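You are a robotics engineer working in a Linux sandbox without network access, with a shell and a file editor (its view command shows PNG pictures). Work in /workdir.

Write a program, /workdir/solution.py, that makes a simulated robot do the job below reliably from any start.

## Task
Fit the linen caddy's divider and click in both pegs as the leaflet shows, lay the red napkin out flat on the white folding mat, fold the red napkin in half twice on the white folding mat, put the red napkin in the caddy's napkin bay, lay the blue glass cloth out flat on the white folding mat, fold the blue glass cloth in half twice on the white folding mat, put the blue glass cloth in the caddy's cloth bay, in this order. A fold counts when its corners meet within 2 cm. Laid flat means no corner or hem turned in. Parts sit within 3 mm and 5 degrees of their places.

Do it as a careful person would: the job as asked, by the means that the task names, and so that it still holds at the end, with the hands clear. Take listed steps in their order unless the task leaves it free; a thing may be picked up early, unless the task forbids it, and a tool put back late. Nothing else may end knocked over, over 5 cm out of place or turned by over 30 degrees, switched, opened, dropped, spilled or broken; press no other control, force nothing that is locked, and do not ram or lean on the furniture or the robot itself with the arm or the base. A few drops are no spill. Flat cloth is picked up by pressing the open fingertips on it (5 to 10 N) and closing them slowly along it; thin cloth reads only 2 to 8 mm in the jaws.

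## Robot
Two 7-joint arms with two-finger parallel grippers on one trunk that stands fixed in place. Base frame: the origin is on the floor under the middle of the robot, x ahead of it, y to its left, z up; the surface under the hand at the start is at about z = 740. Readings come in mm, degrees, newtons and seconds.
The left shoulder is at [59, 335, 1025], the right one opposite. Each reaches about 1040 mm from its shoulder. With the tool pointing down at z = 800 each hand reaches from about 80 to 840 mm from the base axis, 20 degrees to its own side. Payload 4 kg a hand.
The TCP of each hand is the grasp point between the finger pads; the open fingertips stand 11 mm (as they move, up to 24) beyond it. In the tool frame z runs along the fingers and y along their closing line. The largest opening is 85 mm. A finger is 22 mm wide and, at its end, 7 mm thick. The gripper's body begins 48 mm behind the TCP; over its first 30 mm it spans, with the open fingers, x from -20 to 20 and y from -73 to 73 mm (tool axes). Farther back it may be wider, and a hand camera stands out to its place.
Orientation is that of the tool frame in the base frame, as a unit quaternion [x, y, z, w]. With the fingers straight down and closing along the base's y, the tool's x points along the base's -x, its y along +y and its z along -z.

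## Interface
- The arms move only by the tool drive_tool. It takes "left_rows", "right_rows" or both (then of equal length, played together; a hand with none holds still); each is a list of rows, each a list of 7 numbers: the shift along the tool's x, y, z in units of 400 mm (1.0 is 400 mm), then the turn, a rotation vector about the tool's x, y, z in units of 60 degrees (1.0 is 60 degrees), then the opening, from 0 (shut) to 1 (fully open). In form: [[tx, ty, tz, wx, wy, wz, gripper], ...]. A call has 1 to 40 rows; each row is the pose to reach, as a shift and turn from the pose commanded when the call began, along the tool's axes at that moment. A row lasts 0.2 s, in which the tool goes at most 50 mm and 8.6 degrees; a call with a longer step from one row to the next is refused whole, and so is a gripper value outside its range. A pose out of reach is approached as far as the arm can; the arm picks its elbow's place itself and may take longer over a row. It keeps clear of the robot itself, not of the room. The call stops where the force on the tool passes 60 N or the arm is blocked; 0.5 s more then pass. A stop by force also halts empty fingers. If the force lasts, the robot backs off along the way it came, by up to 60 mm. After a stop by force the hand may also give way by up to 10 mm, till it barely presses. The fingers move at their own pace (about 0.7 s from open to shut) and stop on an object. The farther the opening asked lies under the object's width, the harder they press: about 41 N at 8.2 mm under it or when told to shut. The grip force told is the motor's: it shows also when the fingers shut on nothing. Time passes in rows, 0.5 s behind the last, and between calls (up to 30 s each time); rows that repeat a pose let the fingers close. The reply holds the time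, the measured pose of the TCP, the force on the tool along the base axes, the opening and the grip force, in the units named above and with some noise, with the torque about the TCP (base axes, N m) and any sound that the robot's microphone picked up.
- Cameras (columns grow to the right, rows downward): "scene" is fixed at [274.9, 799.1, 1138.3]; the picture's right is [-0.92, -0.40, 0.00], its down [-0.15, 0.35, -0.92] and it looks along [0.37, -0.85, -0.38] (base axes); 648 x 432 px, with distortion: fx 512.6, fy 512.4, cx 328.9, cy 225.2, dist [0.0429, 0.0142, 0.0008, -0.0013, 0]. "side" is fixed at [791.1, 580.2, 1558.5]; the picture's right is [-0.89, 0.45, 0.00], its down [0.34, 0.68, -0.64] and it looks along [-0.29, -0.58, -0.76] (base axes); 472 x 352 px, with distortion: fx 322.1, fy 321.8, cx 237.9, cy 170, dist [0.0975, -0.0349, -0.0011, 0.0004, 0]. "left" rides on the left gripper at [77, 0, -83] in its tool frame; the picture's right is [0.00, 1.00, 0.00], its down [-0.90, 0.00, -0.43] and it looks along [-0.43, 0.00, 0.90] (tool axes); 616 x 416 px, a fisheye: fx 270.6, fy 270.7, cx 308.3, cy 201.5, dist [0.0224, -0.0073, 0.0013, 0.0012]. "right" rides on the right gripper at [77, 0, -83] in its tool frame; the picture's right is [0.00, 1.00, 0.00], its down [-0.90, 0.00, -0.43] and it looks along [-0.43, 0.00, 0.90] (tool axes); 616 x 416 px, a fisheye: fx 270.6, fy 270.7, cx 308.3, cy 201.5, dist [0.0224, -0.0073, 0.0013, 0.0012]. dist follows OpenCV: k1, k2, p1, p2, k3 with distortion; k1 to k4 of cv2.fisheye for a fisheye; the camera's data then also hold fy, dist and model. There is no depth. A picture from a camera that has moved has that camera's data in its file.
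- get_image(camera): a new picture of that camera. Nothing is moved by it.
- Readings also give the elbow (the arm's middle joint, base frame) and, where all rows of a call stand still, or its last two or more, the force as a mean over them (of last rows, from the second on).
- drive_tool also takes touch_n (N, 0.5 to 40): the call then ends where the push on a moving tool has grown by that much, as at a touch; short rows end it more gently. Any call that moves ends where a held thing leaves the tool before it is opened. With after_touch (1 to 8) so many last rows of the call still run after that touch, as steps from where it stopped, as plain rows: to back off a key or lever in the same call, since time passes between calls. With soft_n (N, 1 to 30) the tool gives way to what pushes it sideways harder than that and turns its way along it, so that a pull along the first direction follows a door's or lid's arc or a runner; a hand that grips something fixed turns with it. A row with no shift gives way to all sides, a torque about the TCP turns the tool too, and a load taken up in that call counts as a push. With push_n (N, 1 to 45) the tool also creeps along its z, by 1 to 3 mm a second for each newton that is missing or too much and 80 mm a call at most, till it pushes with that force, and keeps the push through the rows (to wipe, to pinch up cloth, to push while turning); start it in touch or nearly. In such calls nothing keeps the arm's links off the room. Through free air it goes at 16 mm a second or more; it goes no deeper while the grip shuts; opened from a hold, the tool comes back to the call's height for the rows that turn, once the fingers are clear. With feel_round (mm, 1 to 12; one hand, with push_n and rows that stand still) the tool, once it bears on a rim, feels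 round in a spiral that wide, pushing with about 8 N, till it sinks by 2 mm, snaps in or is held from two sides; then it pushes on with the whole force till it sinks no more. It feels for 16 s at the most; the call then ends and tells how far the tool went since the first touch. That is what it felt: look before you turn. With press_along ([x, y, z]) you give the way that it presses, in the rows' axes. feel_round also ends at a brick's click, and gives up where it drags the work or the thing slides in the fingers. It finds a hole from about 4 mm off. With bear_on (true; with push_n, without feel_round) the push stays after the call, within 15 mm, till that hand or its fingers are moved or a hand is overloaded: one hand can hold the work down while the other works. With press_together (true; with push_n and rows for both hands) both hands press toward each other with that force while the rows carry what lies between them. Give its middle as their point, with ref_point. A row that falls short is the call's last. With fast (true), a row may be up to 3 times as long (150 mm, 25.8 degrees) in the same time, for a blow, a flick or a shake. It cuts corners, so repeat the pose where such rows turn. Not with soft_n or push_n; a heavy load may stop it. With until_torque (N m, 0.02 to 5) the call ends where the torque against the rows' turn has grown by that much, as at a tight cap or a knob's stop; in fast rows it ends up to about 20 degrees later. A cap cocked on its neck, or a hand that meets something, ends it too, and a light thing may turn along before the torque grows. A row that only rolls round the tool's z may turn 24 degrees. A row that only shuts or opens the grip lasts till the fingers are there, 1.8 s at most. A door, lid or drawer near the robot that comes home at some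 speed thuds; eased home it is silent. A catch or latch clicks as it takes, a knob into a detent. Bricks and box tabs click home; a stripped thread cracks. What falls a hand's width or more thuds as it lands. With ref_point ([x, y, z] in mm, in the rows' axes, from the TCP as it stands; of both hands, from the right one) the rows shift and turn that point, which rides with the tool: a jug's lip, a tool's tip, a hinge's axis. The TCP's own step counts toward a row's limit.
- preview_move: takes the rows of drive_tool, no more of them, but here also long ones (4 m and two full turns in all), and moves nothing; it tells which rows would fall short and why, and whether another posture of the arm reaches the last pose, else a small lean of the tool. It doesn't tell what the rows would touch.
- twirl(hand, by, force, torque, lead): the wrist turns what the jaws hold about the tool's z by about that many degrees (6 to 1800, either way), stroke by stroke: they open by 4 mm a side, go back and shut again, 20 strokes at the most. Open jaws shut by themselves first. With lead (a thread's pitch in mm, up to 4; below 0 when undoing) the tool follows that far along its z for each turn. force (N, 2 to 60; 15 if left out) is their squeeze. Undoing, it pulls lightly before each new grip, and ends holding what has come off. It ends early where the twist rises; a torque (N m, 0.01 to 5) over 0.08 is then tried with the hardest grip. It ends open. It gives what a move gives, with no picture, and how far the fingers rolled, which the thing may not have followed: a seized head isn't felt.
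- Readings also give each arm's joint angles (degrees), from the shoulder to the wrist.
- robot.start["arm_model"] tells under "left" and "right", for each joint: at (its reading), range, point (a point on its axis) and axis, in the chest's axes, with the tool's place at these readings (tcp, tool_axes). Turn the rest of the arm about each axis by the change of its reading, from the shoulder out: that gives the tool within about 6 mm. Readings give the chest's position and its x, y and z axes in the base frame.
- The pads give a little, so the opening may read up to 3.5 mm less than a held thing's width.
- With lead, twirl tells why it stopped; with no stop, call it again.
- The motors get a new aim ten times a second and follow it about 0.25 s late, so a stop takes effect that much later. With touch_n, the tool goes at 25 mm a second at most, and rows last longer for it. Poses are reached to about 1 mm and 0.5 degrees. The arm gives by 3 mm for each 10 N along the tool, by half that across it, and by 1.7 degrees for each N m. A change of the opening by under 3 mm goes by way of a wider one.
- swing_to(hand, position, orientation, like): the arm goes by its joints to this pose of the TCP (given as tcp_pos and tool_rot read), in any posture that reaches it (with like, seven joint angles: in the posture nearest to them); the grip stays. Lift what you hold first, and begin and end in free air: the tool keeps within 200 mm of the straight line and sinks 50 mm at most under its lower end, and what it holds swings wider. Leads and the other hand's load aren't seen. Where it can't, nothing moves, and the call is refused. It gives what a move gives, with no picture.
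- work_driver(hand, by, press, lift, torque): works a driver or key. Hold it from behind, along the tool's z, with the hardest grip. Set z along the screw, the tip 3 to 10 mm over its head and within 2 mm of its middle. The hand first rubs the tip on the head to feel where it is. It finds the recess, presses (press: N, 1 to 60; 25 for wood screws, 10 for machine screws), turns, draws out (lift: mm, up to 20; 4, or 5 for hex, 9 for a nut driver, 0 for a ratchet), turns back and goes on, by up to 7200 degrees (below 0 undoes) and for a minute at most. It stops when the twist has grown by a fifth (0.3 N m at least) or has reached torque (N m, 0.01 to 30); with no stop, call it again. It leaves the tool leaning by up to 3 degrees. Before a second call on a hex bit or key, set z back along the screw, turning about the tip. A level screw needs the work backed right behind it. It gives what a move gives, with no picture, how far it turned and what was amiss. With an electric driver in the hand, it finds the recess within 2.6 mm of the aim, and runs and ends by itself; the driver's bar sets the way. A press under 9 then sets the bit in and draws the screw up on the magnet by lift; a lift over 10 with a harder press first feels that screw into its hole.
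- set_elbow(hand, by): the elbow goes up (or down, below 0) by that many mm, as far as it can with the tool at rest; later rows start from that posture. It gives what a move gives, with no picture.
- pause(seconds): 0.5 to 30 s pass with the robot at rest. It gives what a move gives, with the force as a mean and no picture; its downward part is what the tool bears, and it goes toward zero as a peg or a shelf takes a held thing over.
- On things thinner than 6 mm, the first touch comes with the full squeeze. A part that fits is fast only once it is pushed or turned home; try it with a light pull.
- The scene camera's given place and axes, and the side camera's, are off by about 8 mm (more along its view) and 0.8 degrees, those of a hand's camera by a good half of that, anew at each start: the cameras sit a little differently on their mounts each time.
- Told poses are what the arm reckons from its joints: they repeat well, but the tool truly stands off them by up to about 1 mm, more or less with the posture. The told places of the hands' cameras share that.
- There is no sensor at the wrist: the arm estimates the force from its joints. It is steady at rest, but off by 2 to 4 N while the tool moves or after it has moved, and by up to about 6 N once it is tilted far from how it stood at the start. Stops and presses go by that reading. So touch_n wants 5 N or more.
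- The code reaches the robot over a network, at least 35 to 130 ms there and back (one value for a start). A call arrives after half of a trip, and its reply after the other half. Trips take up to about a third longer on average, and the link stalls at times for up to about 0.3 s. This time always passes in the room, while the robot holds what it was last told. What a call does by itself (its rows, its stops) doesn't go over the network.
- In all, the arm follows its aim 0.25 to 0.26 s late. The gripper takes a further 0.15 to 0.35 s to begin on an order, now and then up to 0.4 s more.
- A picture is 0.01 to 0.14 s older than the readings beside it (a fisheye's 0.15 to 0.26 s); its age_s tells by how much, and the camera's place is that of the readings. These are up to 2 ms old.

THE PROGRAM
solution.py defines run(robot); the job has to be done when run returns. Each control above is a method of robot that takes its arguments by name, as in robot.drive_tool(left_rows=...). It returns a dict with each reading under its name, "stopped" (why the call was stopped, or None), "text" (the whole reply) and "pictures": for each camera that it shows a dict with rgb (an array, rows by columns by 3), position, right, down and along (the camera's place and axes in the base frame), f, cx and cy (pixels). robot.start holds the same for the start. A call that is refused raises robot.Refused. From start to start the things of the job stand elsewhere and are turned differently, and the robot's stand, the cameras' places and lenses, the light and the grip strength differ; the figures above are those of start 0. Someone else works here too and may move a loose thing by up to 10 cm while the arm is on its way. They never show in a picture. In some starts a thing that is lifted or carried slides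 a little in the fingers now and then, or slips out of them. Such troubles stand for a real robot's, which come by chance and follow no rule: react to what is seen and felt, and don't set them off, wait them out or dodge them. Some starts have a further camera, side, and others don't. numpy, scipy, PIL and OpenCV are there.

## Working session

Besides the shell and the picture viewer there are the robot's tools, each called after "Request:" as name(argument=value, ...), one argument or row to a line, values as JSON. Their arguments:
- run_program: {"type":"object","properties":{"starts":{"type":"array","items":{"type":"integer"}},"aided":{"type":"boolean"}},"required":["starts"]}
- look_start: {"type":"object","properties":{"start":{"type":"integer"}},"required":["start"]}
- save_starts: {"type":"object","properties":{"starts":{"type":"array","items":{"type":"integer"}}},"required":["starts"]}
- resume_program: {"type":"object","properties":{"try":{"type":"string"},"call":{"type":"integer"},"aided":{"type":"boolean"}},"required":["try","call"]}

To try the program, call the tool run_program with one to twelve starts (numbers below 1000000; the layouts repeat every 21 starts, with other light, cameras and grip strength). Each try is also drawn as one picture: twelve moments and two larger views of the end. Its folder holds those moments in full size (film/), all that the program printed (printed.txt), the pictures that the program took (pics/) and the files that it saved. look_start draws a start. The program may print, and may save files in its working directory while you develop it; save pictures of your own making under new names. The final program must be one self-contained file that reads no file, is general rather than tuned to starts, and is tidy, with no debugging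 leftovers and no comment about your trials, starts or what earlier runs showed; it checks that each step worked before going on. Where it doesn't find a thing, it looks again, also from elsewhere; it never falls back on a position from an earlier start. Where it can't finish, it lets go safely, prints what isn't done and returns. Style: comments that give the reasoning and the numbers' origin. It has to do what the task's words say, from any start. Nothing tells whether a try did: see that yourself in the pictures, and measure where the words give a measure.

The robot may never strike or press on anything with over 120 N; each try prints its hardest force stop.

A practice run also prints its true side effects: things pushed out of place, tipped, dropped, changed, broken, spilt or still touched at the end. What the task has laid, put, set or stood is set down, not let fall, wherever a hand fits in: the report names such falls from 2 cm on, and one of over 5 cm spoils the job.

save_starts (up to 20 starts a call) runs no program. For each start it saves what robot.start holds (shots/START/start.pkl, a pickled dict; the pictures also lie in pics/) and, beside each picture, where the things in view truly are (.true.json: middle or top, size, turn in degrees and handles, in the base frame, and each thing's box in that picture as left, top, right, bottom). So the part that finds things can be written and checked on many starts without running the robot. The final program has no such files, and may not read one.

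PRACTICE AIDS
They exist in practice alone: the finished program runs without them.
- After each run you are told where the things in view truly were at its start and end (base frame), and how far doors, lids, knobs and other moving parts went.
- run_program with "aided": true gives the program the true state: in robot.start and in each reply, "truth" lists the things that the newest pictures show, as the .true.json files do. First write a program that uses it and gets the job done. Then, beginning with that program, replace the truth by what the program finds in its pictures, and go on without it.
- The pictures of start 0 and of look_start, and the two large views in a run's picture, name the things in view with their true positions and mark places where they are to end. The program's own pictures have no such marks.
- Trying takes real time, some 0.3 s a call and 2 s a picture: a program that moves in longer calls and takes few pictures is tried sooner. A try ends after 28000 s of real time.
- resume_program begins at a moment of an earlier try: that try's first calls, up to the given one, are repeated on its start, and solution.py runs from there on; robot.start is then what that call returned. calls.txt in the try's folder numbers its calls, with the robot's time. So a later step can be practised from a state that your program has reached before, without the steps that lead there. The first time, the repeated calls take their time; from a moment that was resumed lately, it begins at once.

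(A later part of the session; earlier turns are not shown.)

View /workdir/view/a.png

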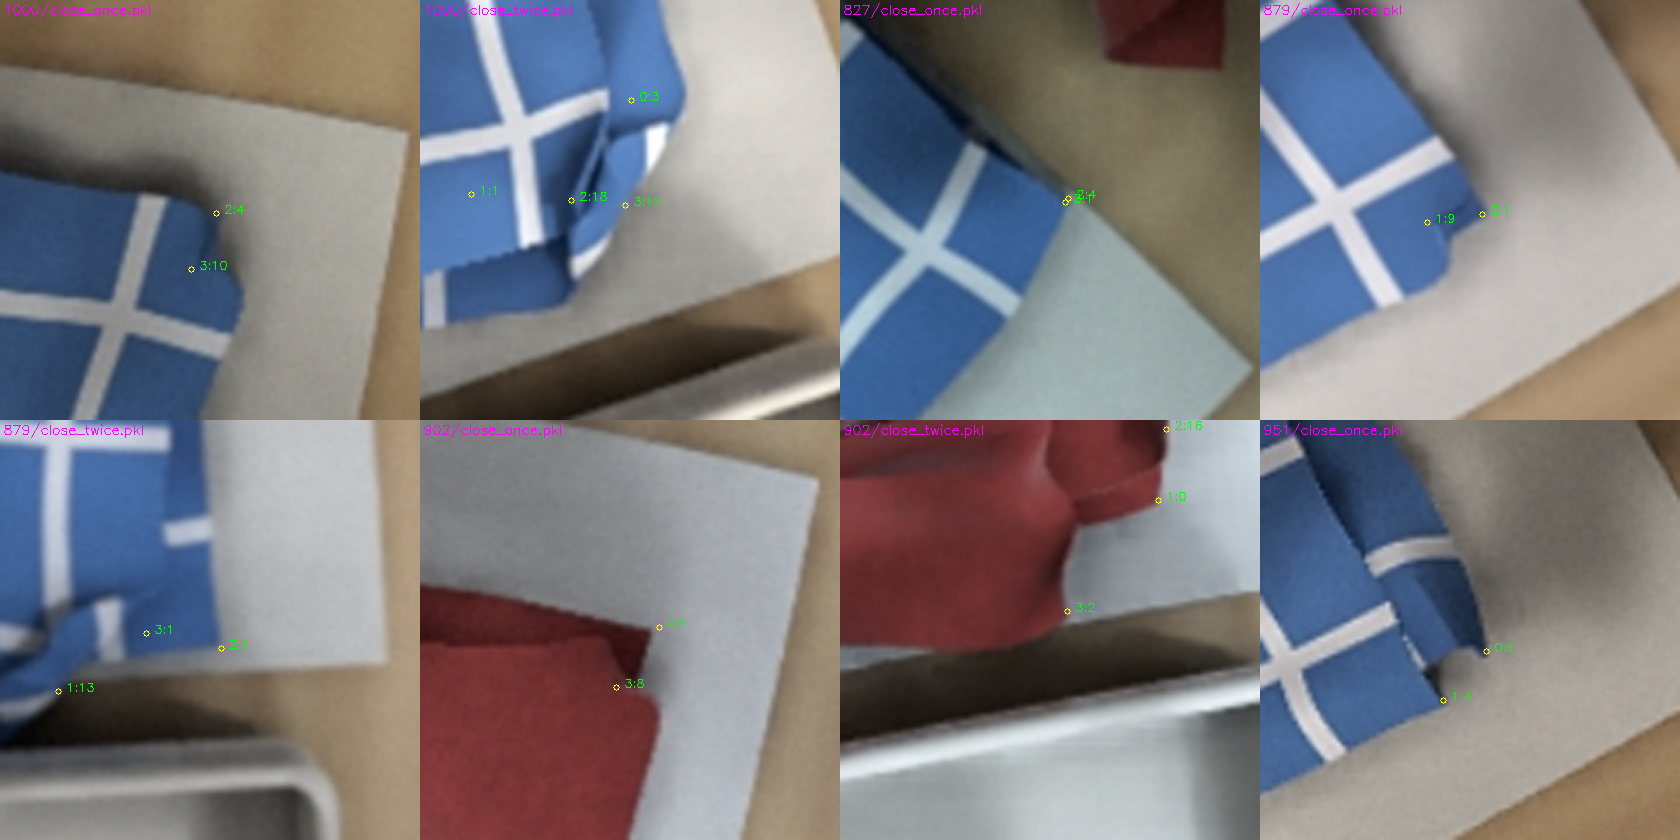

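```bash
cd /workdir; ls -t dev/e*.py | head -14 | tr '\n' ' '; for r in 036 037 038 039 040 043 046; do echo "== $r"; grep -v -E "^ +q |CHECKP|LOOK" runs/${r}_start496/log.txt | cut -c1-200 | head -24; done
```

```text
dev/e39.py dev/e38.py dev/e37.py dev/e30.py dev/e36.py dev/e35.py dev/e34.py dev/e33.py dev/e32.py dev/e31.py dev/e29.py dev/e28.py dev/e27.py dev/e26.py == 036
[[ 126.3 -170.2    1. ]
 [-139.7 -147.2   18. ]
 [-140.7  152.8    1. ]
 [ 134.3  139.8    1. ]]
corner 0 right 10 26 40 lean -0.31360009021837704
   pushed corner s 2 lat -0 z 1 | outer finger s 1 z 0.7 open 30.8
   arc20 corner s 9 lat 0 z 5 | outer finger s 8 z 5.7 open 30.4
   arc40 corner s 10 lat -0 z 18 | outer finger s 9 z 18.1 open 30.4
   arc60 corner s 18 lat -0 z 22 | outer finger s 17 z 22.5 open 30.4
   in corner s 32 lat -0 z 15 | outer finger s 30 z 16.5 open 30.4
   shut corner s 39 lat -1 z 15 | outer finger s 44 z 16.6 open 0.0
   left corner s 8 lat 0 z 12 | outer finger s 29 z 57.1 open 29.9
corner 3 left 18 22 50 lean -0.08843562337405414
   pushed corner s 15 lat 2 z 1 | outer finger s 14 z 0.8 open 29.7
   arc20 corner s 16 lat 2 z 6 | outer finger s 15 z 6.1 open 34.5
   arc40 corner s 21 lat 2 z 15 | outer finger s 20 z 14.8 open 31.5
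   arc60 corner s 27 lat 1 z 21 | outer finger s 26 z 20.1 open 31.5
   in corner s 40 lat 3 z 26 | outer finger s 39 z 14.0 open 31.5
   shut corner s 54 lat -8 z 36 | outer finger s 53 z 13.9 open 1.6
   left corner s 8 lat 1 z 1 | outer finger s 39 z 54.5 open 29.7
corner 2 left 7 20 30 lean -7.7716160645187715
   pushed corner s 3 lat 1 z 1 | outer finger s 4 z 3.0 open 22.8
   arc20 corner s 5 lat 4 z 4 | outer finger s 6 z 8.8 open 22.8
   arc40 corner s -1 lat 2 z 1 | outer finger s 10 z 15.7 open 22.8
== 037
('T1', 'T4') far [0, 0] [ 1. 18.  1.  1.]
  open [0.0, 0.0]  l:c3[9, 49, -3] r:c0[5, -25, 8]
   T1  (13,1|1,0) (20,12|1,1) (27,28|1,1) (39,39|1,1) (49,40|1,1) (49,6|1,1) (50,6|1,1) (-2,52|1,1)
   T4  (4,1|6,1) (14,8|20,6) (17,25|19,29) (29,30|31,31) (37,27|40,26) (37,5|33,1) (38,5|13,12) (-14,51|10,11)
('T3', 'T2') near [0, 0] [11. 18.  1.  1.]
  open [0.0, 0.0]  l:c2[10, -39, -6] r:c1[-2, 21, 14]
   T3  (14,1|14,0) (19,10|21,8) (27,23|27,22) (40,15|39,13) (48,9|44,7) (48,10|44,7) (50,9|11,1) (-2,55|11,1)
   T2  (7,2|8,12) (8,9|14,18) (14,20|16,19) (23,24|10,21) (28,21|9,21) (29,6|9,21) (30,6|9,20) (-23,52|3,19)
('T4', 'T1') far [0, 0] [11. 19.  1.  1.]
  open [1.6, 0.0]  l:c3[-13, 5, 19] r:c0[8, -47, 8]
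   T4  (11,1|11,1) (14,10|16,11) (22,25|23,24) (34,31|29,27) (42,27|34,24) (41,4|39,1) (41,5|36,23) (-10,51|-10,1)
   T1  (11,0|14,13) (21,7|28,22) (25,27|5,10) (38,38|5,10) (47,39|5,10) (47,5|3,10) (49,5|2,10) (-3,52|1,10)
('T2', 'T3') near [0, 0] [10. 20.  1.  1.]
  open [0.0, 0.0]  l:c2[8, -27, -4] r:c1[0, 30, 11]
   T2  (7,2|8,2) (9,12|3,1) (14,21|3,1) (23,25|3,1) (28,21|3,1) (28,7|3,1) (29,7|3,1) (-23,53|3,2)
   T3  (17,1|19,17) (16,8|29,15) (30,22|22,21) (41,15|22,21) (50,9|22,21) (50,9|22,21) (52,10|22,21) (-0,56|11,23)
  TRUTH  t=277 [[115, -167, 10], [-114, -134, 23], [-118, 157, 2], [143, 131, 1]] open 0.93 top 23 d [232, 292, 263, 300, 400, 371]
== 038
('A', 'B') far [0, 0] [ 1. 18.  1.  1.]
== 039
('A', 'B') far [0, 0] [ 1. 18.  1.  1.]
   again stopped in row 4 (right hand): the held thing left the tool;
  open [0.0, 0.5]  l:c3[8, 52, 0] r:c0[5, -48, 0]
   A  (13,1|12,0) (19,23|4,1) (32,34|4,1) (52,38|4,1) (59,37|4,1) (54,4|4,1) (56,4|4,1) (-12,50|4,1)
   B  (10,0|14,1) (17,19|18,16) (31,29|28,25) (49,30|7,1) (59,29|7,1) (51,4|7,1) (52,4|4,1) (-15,51|6,1)
('B', 'A') near [0, 0] [ 1. 18.  1.  1.]
   again stopped in row 4 (right hand): the held thing left the tool;
  open [0.0, 0.0]  l:c2[6, -54, -2] r:c1[-10, 33, 14]
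   B  (15,1|18,2) (21,19|24,17) (36,30|39,25) (54,32|50,28) (62,29|4,1) (56,6|4,1) (57,6|4,1) (-10,52|4,1)
   A  (17,-0|42,7) (24,22|29,19) (37,32|28,19) (57,36|28,19) (64,35|28,19) (58,4|28,19) (60,5|28,19) (-7,50|8,22)
('D', 'D') far [0, 0] [ 1. 22.  1.  1.]
   again stopped in row 3 (right hand): the held thing left the tool;
  open [2.1, 0.0]  l:c3[5, 0, 21] r:c0[-6, 4, -2]
   D  (12,2|11,0) (16,19|16,17) (28,28|29,25) (43,31|44,29) (51,29|52,27) (46,7|51,28) (47,7|45,28) (-19,53|5,1)
   D  (6,1|7,1) (13,17|13,16) (23,26|23,25) (38,30|41,29) (48,28|53,26) (40,8|48,8) (42,5|46,3) (-25,51|18,18)
('D', 'D') near [0, 0] [18. 23.  1.  1.]
  open [2.3, 0.0]  l:c2[4, 0, -2] r:c1[6, 23, 11]
   D  (12,1|12,0) (18,15|19,13) (29,27|30,24) (45,30|46,28) (53,29|54,28) (46,5|46,3) (47,5|48,3) (-20,51|5,3)
   D  (13,1|35,7) (17,14|30,11) (29,26|26,16) (45,30|26,16) (53,28|26,16) (47,5|26,16) (48,5|26,16) (-19,51|-41,52)
  TRUTH  t=284 [[31, -222, 0], [-143, -175, 19], [-180, 68, -1], [77, 76, 1]] open 0.82 top 31 d [182, 247, 258, 302, 360, 335]
== 040
  pinched {'l': (1.6, 0, 7), 'r': (1.6, 0, 6)} None  l:c3[-1, 0, -1] r:c0[-2, 0, 1]
  TRUTH up t=208 [[112, -153, 3], [-139, -147, 18], [-140, 152, 1], [119, 127, 2]] open 0.98 top 18 d [252, 300, 261, 281, 397, 378]
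  TRUTH released t=213 [[126, -170, 2], [-139, -147, 18], [-140, 152, 1], [122, 130, 1]] open 1.0 top 18 d [267, 300, 263, 301, 419, 382]
  TRUTH  t=217 [[126, -170, 2], [-139, -147, 18], [-140, 152, 1], [122, 130, 1]] open 1.0 top 18 d [267, 300, 263, 301, 419, 382]
  fold options [(10.0, 'lr', 0)]
 MOVE fold [] [(2, 0), (1, 11)]
  pinched {'l': (2.1, 8, 7), 'r': (0.7, -16, 8)} None  l:c2[0, -1, -2] r:c1[-1, 0, 6]
== 043
  pinched {'l': (1.6, 0, 6), 'r': (0.0, 0, 6)} None  l:c3[0, 1, 0] r:c0[0, -1, -2]
  (left the tool, going on)
25 2.2 [25, 25] lifted [1.6, 0.0]  l:c3[1, 0, -1] r:c0[1, -35, -48]
   after [(-8.0, np.float64(1.0)), (7.0, np.float64(1.0))] top 18.0
  pinched {'l': (1.6, 0, 8), 'r': (0.0, 0, 8)} None  l:c3[0, 1, 0] r:c0[-1, -1, -1]
16 2.2 [16, 16] lifted [1.6, 0.0]  l:c3[0, 0, -1] r:c0[-1, -41, -41]
   after [(-6.0, np.float64(1.0)), (2.0, np.float64(1.0))] top 18.0
  pinched {'l': (1.6, 0, 7), 'r': (0.0, 0, 8)} None  l:c3[0, 1, 0] r:c0[0, -1, -2]
16 1.0 [16, 16] lifted [1.6, 0.0]  l:c3[0, 0, 0] r:c0[1, -39, -44]
   after [(-8.0, np.float64(1.0)), (-1.0, np.float64(1.0))] top 18.0
  pinched {'l': (2.1, 0, 7), 'r': (1.2, 0, 6)} None  l:c3[0, 0, 0] r:c0[0, 0, 1]
22 1.0 [22, 22] lifted [2.1, 1.2]  l:c3[0, 1, 1] r:c0[-1, 0, 2]
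   after [(-12.0, np.float64(1.0)), (-8.0, np.float64(6.0))] top 18.0
  pinched {'l': (1.6, 0, 7), 'r': (0.0, 0, 7)} None  l:c3[-1, 1, 0] r:c0[-2, 0, -1]
22 3.2 [22, 22] lifted [1.6, 0.0]  l:c3[-1, 1, 0] r:c0[0, -40, -38]
   after [(-12.0, np.float64(1.0)), (7.0, np.float64(4.0))] top 18.0
  pinched {'l': (1.6, 0, 6), 'r': (1.2, 0, 8)} None  l:c3[0, 0, 0] r:c0[-1, 0, 1]
28 2.2 [np.float64(0.0), 28] lifted [1.6, 0.7]  l:c3[-1, 1, 0] r:c0[-1, 0, 1]
  (left the tool, going on)
  (left the tool, going on)
   after [(-28.0, np.float64(-1.0)), (-2.0, np.float64(8.0))] top 18.0
  pinched {'l': (1.6, 0, 7), 'r': (2.8, 0, 7)} None  l:c3[-1, 1, -2] r:c0[-2, 0, 5]
28 1.0 [np.float64(24.0), np.float64(0.0)] lifted [1.6, 1.2]  l:c3[-1, 1, -1] r:c0[-1, 0, 5]
   after [(0.0, np.float64(1.0)), (-22.0, np.float64(7.0))] top 18.0
== 046
(3, 0) [0, 0] [ 1. 18.  1.  1.]
  stop None
  left  0 c3(-3,1|f -10,35.7 o36.1) pushed c3(-0,0|f 1,2.9 o25.3) shut c3(24,0|f 23,2.6 o2.1) up c3(32,12|f 32,14.6 o2.1)  l:c3[-1, 1, -3]
  right  0 c0(-3,1|f -9,36.9 o36.3) pushed c0(1,1|f -0,1.0 o25.3) shut c0(22,0|f 22,3.8 o1.6) up c0(33,10|f 33,13.5 o1.6)  r:c0[2, 0, -4]
  TRUTH released t=220 [[136, -167, 6], [-113, -155, 18], [-129, 145, 1], [138, 126, 1]] open 0.98 top 18 d [250, 301, 268, 294, 410, 378]
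(2, 1) [0, 0] [ 6. 18.  1.  1.]
  stop None
  left  0 c2(-3,1|f -9,35.1 o36.1) pushed c2(-3,0|f 1,2.4 o25.3) shut c2(-1,1|f 26,2.2 o0.0) up c2(-2,1|f 33,15.9 o0.0)  l:c2[0, -36, -13]
  right  0 c1(-3,18|f -9,35.9 o35.6) pushed c1(5,21|f 3,1.9 o24.8) shut c1(26,22|f 24,2.6 o1.6) up c1(33,35|f 32,15.3 o1.6)  r:c1[4, 0, 20]
  TRUTH released t=237 [[140, -169, 5], [-122, -164, 41], [-131, 140, 1], [138, 126, 1]] open 0.98 top 41 d [265, 307, 270, 296, 412, 392]
  TRUTH  t=241 [[140, -169, 5], [-119, -164, 17], [-131, 140, 1], [138, 126, 1]] open 0.98 top 17 d [260, 305, 270, 296, 412, 389]
```

```bash
cd /workdir; for r in 030 031 032; do echo "== $r"; grep -v -E "^ +q |CHECKP" runs/${r}_start2/log.txt | cut -c1-220 | tail -22; done; for r in 015 016 017; do echo "== $r";  cut -c1-200 runs/${r}_start2/log.txt | tail -25; done
```

```text
== 030
travel: a pose is out of reach
z 745.7 F [-0.4  0.2  0. ]
  TRUTH stroked 1 t=339 [[141, 160, 1], [-147, 133, 15], [-151, -139, 7], [145, -128, 4]] open 0.96 top 15 d [290, 273, 297, 289, 419, 393]
  pinched {'r': (0.3, 4, 6)} None
the fingers missed the cloth
(30, 8) corner in jaws: along -0 up 4; tips moved in 18
   lifted along -0 up 4 0.3
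the cloth slid from the fingers
   released: moved in 4 up 7
  pinched {'r': (1.8, 4, 6)} None
(40, 8) corner in jaws: along -0 up 12; tips moved in 28
   lifted along -1 up 11 1.8
   released: moved in 5 up 8
  pinched {'r': (1.8, 4, 6)} None
(24, 8) corner in jaws: along -1 up 11; tips moved in 13
   lifted along -1 up 12 1.8
   released: moved in -5 up 13
  pinched {'r': (1.8, 0, 7)} None
(34, 2) corner in jaws: along 0 up 20; tips moved in 30
   lifted along -0 up 20 1.8
   released: moved in -3 up 7
  TRUTH end t=428 [[141, 160, 1], [-147, 133, 15], [-148, -142, 8], [146, -126, 7]] open 0.97 top 15 d [290, 276, 295, 287, 419, 392]
== 031
LOOK 1 red area 0.97 box [295.7 302.5] whole True
  TRUTH  t=291 [[141, 160, 1], [-149, 135, 15], [-149, -136, 11], [145, -128, 4]] open 0.95 top 16 d [292, 272, 295, 289, 415, 396]
  fold options [(4.0, 3, ['left', 'right']), (8.0, 180, ['right', 'left'])]
  pinched {'l': (1.8, 6, 5), 'r': (1.8, 4, 6)} None
  TRUTH pinched t=300 [[141, 160, 1], [-135, 122, 18], [-124, -134, 12], [145, -128, 4]] open 0.88 top 25 d [280, 257, 270, 289, 397, 377]
  TRUTH over t=304 [[141, 161, 1], [92, 135, 31], [128, -122, 20], [145, -128, 9]] open 0.44 top 31 d [63, 260, 21, 290, 284, 270]
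LOOK 2 red area 0.49 box [152.6 304.3] whole True
  TRUTH  t=315 [[141, 161, 1], [150, 136, 1], [162, -114, 6], [146, -129, 1]] open 0.5 top 19 d [26, 251, 22, 291, 276, 266]
  fold options [(12.0, -82, ['left']), (0.0, -82, ['right']), (3.0, 98, ['left']), (2.0, 98, ['right'])]
  pinched {'r': (2.4, 4, 6)} None
  TRUTH pinched t=323 [[126, 152, 11], [147, 136, 2], [162, -114, 6], [146, -129, 1]] open 0.47 top 22 d [27, 251, 22, 282, 269, 266]
  TRUTH over t=327 [[117, -68, 24], [125, -112, 2], [163, -117, 7], [146, -129, 2]] open 0.24 top 40 d [49, 38, 21, 71, 69, 27]
LOOK 3 red area 0.25 box [156. 150.] whole True
  TRUTH  t=334 [[132, -91, 42], [126, -111, 2], [163, -117, 5], [146, -129, 1]] open 0.26 top 42 d [45, 37, 21, 57, 54, 26]
  pinched {'l': (3.8, 13, 7), 'r': (7.7, 9, 6)} None
  plan cost 81
  TRUTH above bay t=351 [[-23, 254, 212], [-16, 239, 193], [-15, 233, 190], [17, 369, 65]] open 0.12 top 213 d [25, 6, 187, 191, 31, 185]
  TRUTH down t=356 [[-110, 255, 39], [-98, 240, 24], [-96, 233, 22], [16, 369, 5]] open 0.22 top 46 d [24, 7, 177, 174, 31, 173]
SHORT ["row 1 (row 1: the arm would meet the robot's body; short by 11.0 mm and 0.0 degrees)"]
== 032
LOOK 1 red area 0.96 box [295.  302.5] whole True
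  TRUTH  t=283 [[141, 160, 1], [-135, 125, 15], [-149, -136, 11], [145, -128, 4]] open 0.95 top 16 d [279, 262, 295, 289, 415, 378]
costs [np.float64(12.648992234048507), np.float64(238.14460714719576)]
  pinched {'l': (1.8, 0, 7), 'r': (1.8, 0, 8)} None
  TRUTH pinched t=297 [[127, 161, 1], [-120, 125, 15], [-132, -143, 11], [124, -134, 4]] open 0.89 top 15 d [250, 269, 257, 296, 400, 357]
  TRUTH hanging t=299 [[7, 154, 11], [-13, 135, 26], [-24, -126, 2], [9, -130, 25]] open 0.1 top 159 d [32, 263, 41, 285, 282, 266]
  TRUTH down t=304 [[76, 154, 1], [68, 141, 0], [92, -131, 1], [66, -138, 5]] open 0.49 top 20 d [15, 274, 27, 293, 286, 280]
LOOK 2 red area 0.51 box [157.5 299.5] whole True
  TRUTH  t=313 [[76, 154, 1], [68, 141, 0], [92, -131, 1], [67, -138, 6]] open 0.51 top 13 d [15, 274, 26, 293, 286, 280]
costs [np.float64(18.841760707318574), np.float64(6.348105077972656)]
  pinched {'l': (2.4, 3, 10), 'r': (3.1, 13, 11)} None
  TRUTH pinched t=335 [[84, 128, 5], [62, 144, 1], [85, -132, 1], [67, -117, 9]] open 0.45 top 33 d [27, 277, 24, 246, 261, 262]
  TRUTH hanging t=337 [[89, 23, 19], [4, 60, 1], [44, -49, 1], [64, -34, 31]] open 0.16 top 162 d [94, 117, 39, 64, 87, 116]
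  TRUTH down t=341 [[96, -40, 1], [-28, -42, 1], [28, -76, 1], [68, -37, 8]] open 0.28 top 51 d [125, 66, 56, 29, 76, 97]
LOOK 3 red area 0.30 box [190.4 171.8] whole True
  TRUTH  t=355 [[96, -40, 1], [-28, -42, 1], [28, -76, 1], [69, -37, 7]] open 0.3 top 50 d [125, 66, 56, 27, 76, 98]
== 015
 t=114.5 ([[647, 106, 752], [637, -159, 753], [334, -166, 753], [345, 96, 750]], 0.98, 755.0)
left lean 0
right lean 0
pinch dt 7.3 left t 127.0 p [633.9, 91.8, 767.9] F [-4.2, -0.2, 7.9] o 2.1 gf 45.1 q [28, 58, 13, 65, -14, 58, -106] 
pinch dt 7.3 right t 127.0 p [622.3, -144.2, 767.5] F [-3.9, -0.4, 6.6] o 2.4 gf 44.8 q [30, 56, 24, 73, -24, 56, -90] 
 t=127.0 ([[633, 105, 743], [623, -159, 752], [341, -167, 752], [356, 99, 749]], 0.96, 758.0)
over t=131.5 ([[374, 96, 745], [363, -166, 754], [342, -167, 751], [356, 98, 749]], 0.5, 767.0)
 left t 131.5 p [374.1, 82.2, 769.9] F [-0.5, 0.8, 2.0] o 2.1 gf 44.4 q [47, 38, 12, 116, -16, 28, -116] 
 right t 131.5 p [362.0, -152.1, 769.4] F [0.6, -1.2, 0.1] o 2.4 gf 45.2 q [45, 35, 19, 125, -28, 23, -92] 
released t=133.5 ([[325, 95, 761], [363, -162, 765], [338, -169, 749], [356, 99, 749]], 0.5, 765.0)
LOOKa t=136.8 ([[325, 95, 760], [363, -162, 765], [338, -169, 749], [356, 99, 749]], 0.5, 765.0)
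46.385876417160034
== 016
 t=114.5 ([[647, 106, 752], [637, -159, 753], [334, -166, 753], [345, 96, 750]], 0.98, 755.0)
left lean 0
right lean 0
pinch dt 5.0 left t 126.2 p [626.4, 50.9, 767.7] F [-0.5, -1.1, 6.3] o 1.8 gf 44.7 q [32, 60, 14, 62, -14, 59, -109] 
pinch dt 5.0 right t 126.2 p [611.2, -103.7, 767.5] F [-0.1, 1.0, 6.1] o 2.1 gf 44.4 q [34, 56, 24, 73, -24, 55, -94] 
 t=126.2 ([[646, 104, 761], [635, -146, 759], [335, -167, 752], [346, 96, 749]], 0.96, 761.0)
over t=130.7 ([[372, 81, 785], [400, -135, 759], [335, -167, 752], [346, 96, 749]], 0.5, 785.0)
 left t 130.7 p [380.2, 42.3, 769.5] F [-1.7, 0.3, 0.4] o 1.8 gf 44.7 q [51, 40, 13, 110, -16, 32, -119] 
 right t 130.7 p [365.7, -111.7, 769.6] F [-0.4, 0.3, -0.1] o 2.1 gf 44.5 q [50, 37, 20, 120, -27, 27, -98] 
released t=133.1 ([[347, 93, 749], [339, -160, 749], [335, -167, 752], [346, 96, 749]], 0.52, 766.0)
LOOKa t=136.3 ([[347, 93, 749], [339, -160, 749], [335, -167, 752], [346, 96, 749]], 0.52, 766.0)
{'name': 'blue glass cloth', 'centre': [412.0, -35.0, 746.0], 'corners': [[337.0, 93.0, 743.0], [335.0, -167.0, 752.0], [484.0, -174.0, 743.0], [487.0, 101.0, 754.0]], 'top_z': 766.0, 'own_corners': [
right lean 0
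pinch dt 3.4 right t 142.2 p [409.5, -138.4, 768.0] F [-1.1, -5.3, 7.7] o 8.0 gf 26.4 q [32, 38, 5, 116, -7, 27, -20] 
 t=142.2 ([[347, 93, 749], [345, -159, 752], [335, -167, 752], [346, 96, 749]], 0.51, 765.0)
over t=146.6 ([[344, 92, 751], [351, 59, 753], [308, -92, 745], [346, 96, 749]], 0.34, 770.0)
released t=148.4 ([[344, 91, 751], [351, 59, 755], [309, -91, 745], [346, 96, 749]], 0.35, 769.0)
LOOKa t=150.1 ([[344, 91, 751], [351, 59, 755], [309, -91, 745], [346, 96, 749]], 0.35, 769.0)
69.26515507698059
== 017
 t=136.4 ([[347, 93, 749], [339, -160, 749], [335, -167, 752], [346, 96, 749]], 0.52, 766.0)
pinch dt 3.5 right t 142.3 p [401.3, -138.3, 767.8] F [-1.4, -5.0, 5.3] o 3.5 gf 15.7 q [27, 36, 2, 120, -16, 22, -12] 
 t=142.3 ([[347, 93, 749], [353, -156, 751], [356, -166, 744], [346, 96, 749]], 0.48, 769.0)
over t=146.5 ([[348, 90, 766], [349, 60, 772], [353, 41, 773], [346, 96, 749]], 0.28, 780.0)
released t=148.5 ([[348, 94, 757], [352, 80, 764], [347, 80, 764], [346, 96, 749]], 0.28, 779.0)
LOOKa t=150.3 ([[348, 94, 757], [352, 80, 764], [347, 80, 764], [346, 96, 749]], 0.28, 779.0)
35.208672285079956
```

```bash
cd /workdir; ls runs/048_start951; sed -n 48,66p runs/048_start951/calls.txt | cut -c1-220; grep -n "def slide" -A22 src_v4/*.py dev/e3[0-7].py | head -40; cat src/50_bench.py
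```

```text
bench.pkl
calls.txt
close_once.pkl
film
film.png
jaw02.pkl
jaw03.pkl
jaw04.pkl
jaw05.pkl
jaw06.pkl
jaw07.pkl
jaw08.pkl
jaw09.pkl
jaw10.pkl
jaw11.pkl
log.txt
look01.jpg
look01.pkl
look02.jpg
look02.pkl
look03.jpg
look03.pkl
look04.jpg
look04.pkl
look05.jpg
look05.pkl
look06.jpg
look06.pkl
look07.jpg
look07.pkl
look08.jpg
look08.pkl
pics
printed.txt
solution.py
48 111.4 s drive_tool
49 113.1 s set_elbow
50 113.1 s preview_move
51 114.4 s drive_tool
52 117.7 s drive_tool
53 119.2 s drive_tool
54 119.3 s get_image
55 119.4 s get_image
56 125.3 s drive_tool
57 126.0 s drive_tool
58 126.8 s drive_tool
59 127.5 s drive_tool
60 127.6 s get_image
61 128.1 s preview_move
62 128.1 s preview_move
63 130.3 s drive_tool
64 135.5 s drive_tool
65 136.4 s set_elbow
66 137.1 s drive_tool


# ---------------------------------------------------------------- the workplace

class Bench:
    """The robot, its cameras and what is known of the table."""

    def __init__(self, robot):
        self.bot = Robot(robot)
        self.eyes = Eyes(self.bot)
        self.mat = None  # the middle of its top
        self.mat_axes = None
        self.caddy = None
        self.pegged = []  # the colours of the pegs that are in
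        self.holder = []  # as obstacles
        self.overview = []

    def survey(self):
        """Look over the table from three sides with each hand: it shows the things and calibrates the cameras."""
        bot, eyes = self.bot, self.eyes
        posts = {'left': np.array([480.0, 200, 1010]), 'right': np.array([480.0, -230, 1010])}
        for hand in HANDS:
            # The arms may start wound up; a swing brings each into the elbow-up posture.
            if not bot.swing(hand, posts[hand], tool(0, 15)):
                bot.travel({hand: (posts[hand], tool(0, 15), None)})
        bot.go({h: [(None, None, 0)] for h in HANDS}, rest=3)
        bot.empty = {h: bot.opening(h) for h in HANDS}
        print('empty', bot.empty)  #DEV
        for yaw, lean in ((80, 40), (-80, 40), (0, 15)):
            bot.go({h: [(posts[h], tool(yaw, lean), bot.FULL)] for h in HANDS}, rest=2)
            for hand in HANDS:
                eyes.album[hand].append(eyes.noted(hand, bot.picture(hand)))
        for hand in HANDS:
            eyes.learn_mount(hand, posts[hand])
        taken = eyes.album['left'][-3:] + eyes.album['right'][-3:]
        mat = find_mat([eyes.corrected(cam) for cam in taken[1:4] + taken[5:]])
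        if mat is None:
            raise Setback('the mat is not to be seen')
        self.mat, self.mat_axes = mat[:3], turn(UP, mat[3])
        for hand in HANDS:
            eyes.learn_tint(hand, self.mat)
        self.overview = [eyes.corrected(cam) for cam in taken]
        self.caddy = find_caddy(self.overview, self.mat + [0, 200, 0], 450)
        if self.caddy is None:
            self.search_caddy()

    def alone(self, hand):
        """Park the other hand."""
        other = HANDS[hand == 'left']
        if np.linalg.norm(self.bot.place(other) - self.bot.parked(other)[0]) > 20:
            self.bot.travel({other: self.bot.parked(other)})

    def search_caddy(self):
        self.alone('left')
        for along, aside in ((0, 380), (200, 380), (-120, 380), (0, 200)):
            target = self.mat + [along, aside, 0]
            self.caddy = find_caddy([self.eyes.view('left', target, 330)], target, 350, self.pegged)
            if self.caddy:
                return
        raise Setback("the caddy's sockets are not to be seen")

    def measure_caddy(self):
        """Look straight down on the sockets. Returns the picture."""
        for _ in range(2):
            target = (self.caddy.socket('red') + self.caddy.socket('blue')) / 2
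            cam = self.eyes.view('left', target, 220, yaws=bearing(self.caddy.x) + np.array([90, -90]), learn=True)
            found = find_caddy([cam], target, 250, self.pegged)
            if found:
                self.caddy = found
                return cam
            self.search_caddy()
        raise Setback("the caddy's sockets are not to be seen")

    def obstacles(self):
        return self.caddy.obstacles() + self.holder

    def on_mat(self, x, y, z=MAT_TOP):
        return at(self.mat + self.mat_axes @ [x, y, 0], z)

    def floor(self, point):
        """The height of what a thing at this place lies on."""
        if np.all(np.abs(self.caddy.local(point)[:2]) < [194, 97]):
            return CADDY_FLOOR
        return MAT_TOP if np.all(np.abs((point - self.mat) @ self.mat_axes)[:2] < MAT_HALF) else TABLE
```

```bash
cd /workdir; cat dev/fake.py dev/t8.py; cat src/30_eyes.py
```

```text
"""A kinematic stand-in for the robot: checks that the planning code runs, and the poses' slack."""
import sys,pickle; sys.path.insert(0,'/workdir/dev')
import numpy as np, lib
from lib import *
from truths import truth as true_things
print=lib.print=lib._print
VERB=[True]
class Api:
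    Refused=KeyError
    def __init__(s,start):
        s.start=pickle.load(open('/workdir/shots/%d/start.pkl'%start,'rb')); s.st=dict(s.start); s.worst=(1e9,1e9); s.bot=None
    def drive_tool(s,left_rows=None,right_rows=None,**k):
        P={}
        for h,rows in (('left',left_rows),('right',right_rows)):
            p,R=np.array(s.st[h+'_tcp_pos']),Rotation.from_quat(s.st[h+'_tool_rot']).as_matrix()
            if rows is None: P[h]=[(p,R)]*40; continue
            P[h]=[(p+R@np.array(r[:3])*400,R@Rotation.from_rotvec(np.radians(np.array(r[3:6])*60)).as_matrix()) for r in rows]
            s.st[h+'_tcp_pos']=P[h][-1][0].tolist(); s.st[h+'_tool_rot']=Rotation.from_matrix(P[h][-1][1]).as_quat().tolist(); s.st[h+'_opening']=max(rows[-1][6]*85,2)
        sl=min(s.bot.arm[h].slack(*q) for h in P for q in P[h]); g=min(s.bot.gap(a,b) for a,b in zip(P['left'],P['right']))
        if sl<-10 and VERB[0]:
            import traceback
            h,k=min(((h,k) for h in P for k in range(len(P[h]))),key=lambda a:s.bot.arm[a[0]].slack(*P[a[0]][a[1]]))
            y,l=yaw_and_lean(P[h][k][1]); print('   slack',round(sl),h,k,len(P[h]),P[h][k][0].round(),round(y),l[:2].round(),[f.name+':%d'%f.lineno for f in traceback.extract_stack()[-5:-2]],s.bot.arm[h].posture(*P[h][k]).round())
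        s.worst=(min(s.worst[0],sl),min(s.worst[1],g)); s.st['time_s']+=0.5+0.2*len(left_rows or right_rows)
        return dict(s.st,stopped=None)
def fake(start):
    api=Api(start); b=Bench(api); api.bot=b.bot; t=true_things(start)
    b.mat=np.array(t['white folding mat']['top']); b.mat_axes=np.eye(3)
    b.caddy=Caddy(b.mat+[-61,399.2,38],b.mat+[139,399.2,38]); h=b.mat+[207,0,0]
    b.holder=[(h-[0,75,0],h+[0,75,0],35,HOLDER_TOP)]; b.colour='red'
    home(b); return b,api
def home(b):
    api=b.bot.api
    for h,pose in (('left',b.bot.parked('left')),('right',b.bot.viewing('right',b.mat,330))):
        api.st[h+'_tcp_pos']=pose[0].tolist(); api.st[h+'_tool_rot']=Rotation.from_matrix(pose[1]).as_quat().tolist()
    b.bot.state.update(api.st); api.worst=(1e9,1e9)
def rect(b,x0,x1,y0,y1):
    c=[b.on_mat(*p,744) for p in ((x0,y0),(x1,y0),(x1,y1),(x0,y1))]
    return Outline(np.concatenate([np.linspace(c[k-1],c[k],100,endpoint=False) for k in range(4)]),True)
from fake import *
import time
for start in map(int,sys.argv[1:]):
    b,api=fake(start); x,y,_=np.eye(3); t=time.time(); out='%d %s'%(start,b.mat[:2].round())
    o=rect(b,-145,145,-147,143); tips=[(0,28,1.2,45,3)]*2
    for n,w in (('+x',x),('-x',-x),('+y',y),('-y',-y)):
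        c=[np.round(q[0]) for q in fold_options(b,o,w,np.cross(UP,w),tips,5)]
        lo,hi=np.array([-145,-147.]),np.array([145,143.]); k=int(abs(w[1])); (lo if w[k]>0 else hi)[k]=0
        s=rect(b,lo[0],hi[0],lo[1],hi[1]); a=np.cross(UP,w)
        d=[[np.round(q[0]).item() for q in fold_options(b,s,v,w,lib.P['second'],9)] for v in (np.abs(a),-np.abs(a))]
        out+='\n   %s %s then + %s - %s'%(n,[v.item() for v in c],*d)
    print(out,'cpu %.0f'%(time.time()-t))


# ---------------------------------------------------------------- pictures

TABLE = 740.0  # height of the work surface, as the robot's description gives it


def camera_axes(cam):
    return np.array([cam['right'], cam['down'], cam['along']], float).T


def remounted(cam, error):
    """A picture's camera after a shift (mm) and a turn (degrees) in its own axes."""
    axes = camera_axes(cam)
    turned = axes @ Rotation.from_rotvec(np.radians(error[3:])).as_matrix()
    return dict(cam, position=cam['position'] + axes @ error[:3],
                right=turned[:, 0], down=turned[:, 1], along=turned[:, 2])


def free_pixels(cam, place, axes, opening):
    """The pixels of a hand's picture that lie inside the lens circle and show no gripper."""
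    rows, columns = np.indices(cam['rgb'].shape[:2])
    free = (np.hypot(columns - cam['cx'], rows - cam['cy']) < 1.08 * cam['f']).astype(np.uint8)
    # Cross-sections (half width, inner y, outer y, z) of a finger and of the body, 2 mm too large.
    gap, tip = opening / 2, 26 - 13 * (opening / Robot.FULL) ** 3
    pad = [(13, gap - 2, gap + 10, tip), (14, gap - 2, gap + 12, tip - 40)]
    links = [(19, gap - 4, gap + 24, tip - 40), (20, 0, 48 + gap / 2, -62)]
    body = [(39, 0, 48, -62), (42, 0, 76, -85)]
    for side in (1, -1):
        for part in (pad, links, body):
            ends = np.array([[(x, side * y, z) for x in (-half, half) for y in np.linspace(inner, outer, 5)]
                             for half, inner, outer, z in part])
            points = np.concatenate([ends[0] + (ends[1] - ends[0]) * s for s in np.linspace(0, 1, 5)])
            cv2.fillConvexPoly(free, cv2.convexHull(project(cam, points @ axes.T + place).astype(np.int32)), 0)
    return free


class TopView:
    """A picture redrawn as seen from straight above, true to scale on the level z."""

    def __init__(self, cam, centre, half, z, scale=1.0):
        self.cam, self.scale, self.z = cam, scale, z
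        self.origin = np.array(centre[:2], float) - half
        steps = np.arange(0, 2 * half, scale)
        self.grid = np.stack(np.meshgrid(self.origin[0] + steps, self.origin[1] + steps, [z], indexing='ij'), -1)[:, :, 0]
        pixels = project(cam, self.grid).astype(np.float32)
        self.rgb = cv2.remap(cam['rgb'], pixels, None, cv2.INTER_LINEAR)
        self.seen = cv2.remap(cam['free'], pixels, None, cv2.INTER_NEAREST) > 0

    def points(self, cells):
        """Base-frame points of cells given as OpenCV gives them (column, row)."""
        flat = self.origin + np.asarray(cells, float)[..., ::-1] * self.scale
        return np.concatenate([flat, np.full_like(flat[..., :1], self.z)], -1)

    def sample(self, values, points):
        cells = (np.asarray(points, float)[..., :2] - self.origin) / self.scale
        return ndimage.map_coordinates(values.astype(np.float32), np.moveaxis(cells, -1, 0), order=1, mode='nearest')


def mount_error(pictures, centre):
    """How a hand camera sits off its told place, from pictures of one scene out of several poses.

    The rays to a feature from two poses must meet."""
    sift, found = cv2.SIFT_create(contrastThreshold=0.012), []
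    for cam in pictures:
        view = TopView(cam, centre, 450, TABLE + 10, 1.2)
        marks, looks = sift.detectAndCompute(cv2.cvtColor(view.rgb, cv2.COLOR_RGB2GRAY),
                                             ndimage.binary_erosion(view.seen, iterations=8).astype(np.uint8))
        if len(marks) > 1:
            found.append((cam, view.points([mark.pt for mark in marks]), looks))
    pairs = []
    for (one, here, looks), (other, there, others) in itertools.combinations(found, 2):
        # Things on the table are under 60 mm high, so a true match is never far off in the top view.
        nearby = (np.linalg.norm(here[:, None] - there, axis=2) < 45).astype(np.uint8)
        matches = [m[0] for m in cv2.BFMatcher().knnMatch(looks, others, k=2, mask=nearby)
                   if len(m) == 2 and m[0].distance < min(0.75 * m[1].distance, 250)]
        if matches:
            pairs.append((one, project(one, here[[m.queryIdx for m in matches]]),
                          other, project(other, there[[m.trainIdx for m in matches]])))

    def misses(error):
        """By how many pixels each pair of rays fails to meet."""
        out = [np.zeros(0)]
        for one, here, other, there in pairs:
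            one, other = remounted(one, error), remounted(other, error)
            a, b, base = rays(one, here), rays(other, there), unit(other['position'] - one['position'])
            out.append(one['f'] * np.cross(a, b) @ base / np.sqrt((np.cross(base, a) ** 2 + np.cross(base, b) ** 2).sum(1)))
        return np.concatenate(out)

    usual = np.array([4, 4, 7, 0.4, 0.4, 0.4])  # the description's figures for a hand camera
    error = np.zeros(6)
    for limit in (10, 4, 2, 1.2):
        good = np.abs(misses(error)) < limit
        error = optimize.least_squares(lambda e: np.r_[misses(e)[good] / 0.4, e / usual], error, loss='soft_l1').x
    return error


def shaded(cam, tint):
    """Add maps that run from 0 to 1 for the colours of the job; they are NaN where nothing is seen.

    They rest on colour ratios, which shadows leave alone. Against the mat's white, log(r/g) and
    log(b/g) are about (0.17, -0.25) for wood, (0.8, 0) for the red things and (-0.4, 0.4) for the
    blue ones; the divider is neutral and half as bright as the mat."""
    rgb = cv2.GaussianBlur(cam['rgb'].astype(np.float32), (0, 0), 0.7) / tint + 6
    r, b = np.log(rgb[..., 0] / rgb[..., 1]), np.log(rgb[..., 2] / rgb[..., 1])
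    light = rgb.max(2)
    neutral = np.clip(1.3 - np.hypot(r, b) / 0.2, 0, 1)
    sample = (cam['free'] > 0) & (neutral > 0.8) & (cam['rgb'].max(2) < 245)
    light /= max(np.percentile(light[sample], 80) if sample.any() else 0, np.median(light[cam['free'] > 0]))
    maps = {'red': (r + np.minimum(b, 0)) / 0.45, 'blue': np.minimum(2 * b, b - r) / 0.45, 'light': light / 2,
            'white': np.minimum(neutral, (light - 0.3) / 0.25),
            'grey': np.minimum(neutral, np.minimum((0.75 - light) / 0.2, (light - 0.1) / 0.1))}
    return dict(cam, **{name: np.where(cam['free'] > 0, np.clip(values, 0, 1), np.nan).astype(np.float32)
                        for name, values in maps.items()})


def shown(cam, name, points):
    """One of the maps of shaded() at points of the base frame."""
    return ndimage.map_coordinates(cam[name], np.moveaxis(project(cam, points)[..., ::-1], -1, 0), order=1, cval=np.nan)


class Eyes:
    """The hand cameras, corrected for how they sit on their mounts and for their colour casts."""

    def __init__(self, bot):
        self.bot = bot
        self.error = {h: np.zeros(6) for h in HANDS}
        self.tint = {h: np.ones(3, np.float32) for h in HANDS}
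        self.album = {h: [self.noted(h, bot.state['pictures'][h])] if h in bot.state['pictures'] else [] for h in HANDS}

    def noted(self, hand, cam):
        cam = {key: np.array(value) if isinstance(value, list) else value for key, value in cam.items()}
        return dict(cam, hand=hand, gripper=(self.bot.place(hand), self.bot.axes(hand), self.bot.opening(hand)))

    def masked(self, cam):
        return dict(cam, free=free_pixels(remounted(cam, self.error[cam['hand']]), *cam['gripper']))

    def corrected(self, cam):
        return shaded(remounted(self.masked(cam), self.error[cam['hand']]), self.tint[cam['hand']])

    def learn_mount(self, hand, centre):
        self.error[hand] = mount_error([self.masked(cam) for cam in self.album[hand]], centre)
        print('mount', hand, self.error[hand].round(2))  #DEV

    def learn_tint(self, hand, mat):
        """The mat is white, so its colour in the pictures is the camera's cast."""
        points = mat + grid(np.arange(-120, 121, 12), np.arange(-120, 121, 12), 0)
        colours = []
        for cam in map(self.corrected, self.album[hand]):
            columns, rows = project(cam, points[shown(cam, 'white', points) > 0.3]).astype(int).T
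            colours.append(cam['rgb'][rows, columns])
        colours = np.concatenate(colours)
        if len(colours) > 50:
            tint = np.median(colours / colours.mean(1, keepdims=True), 0)
            self.tint[hand] = tint.astype(np.float32)

    def look(self, hand, learn=None):
        """A new picture. With `learn` (the place looked at) it also serves to refine the mount."""
        cam = self.noted(hand, self.bot.picture(hand))
        if learn is not None and len(self.album[hand]) < 8:
            self.album[hand].append(cam)
            self.learn_mount(hand, learn)
        return self.corrected(cam)

    def view(self, hand, target, height, yaws=None, back=0.0, learn=False):
        """Go where the target can be seen, and look. Two rows of rest outlast the picture's age."""
        self.bot.travel({hand: self.bot.viewing(hand, target, height, yaws, back)}, rest=2)
        return self.look(hand, target if learn else None)
```

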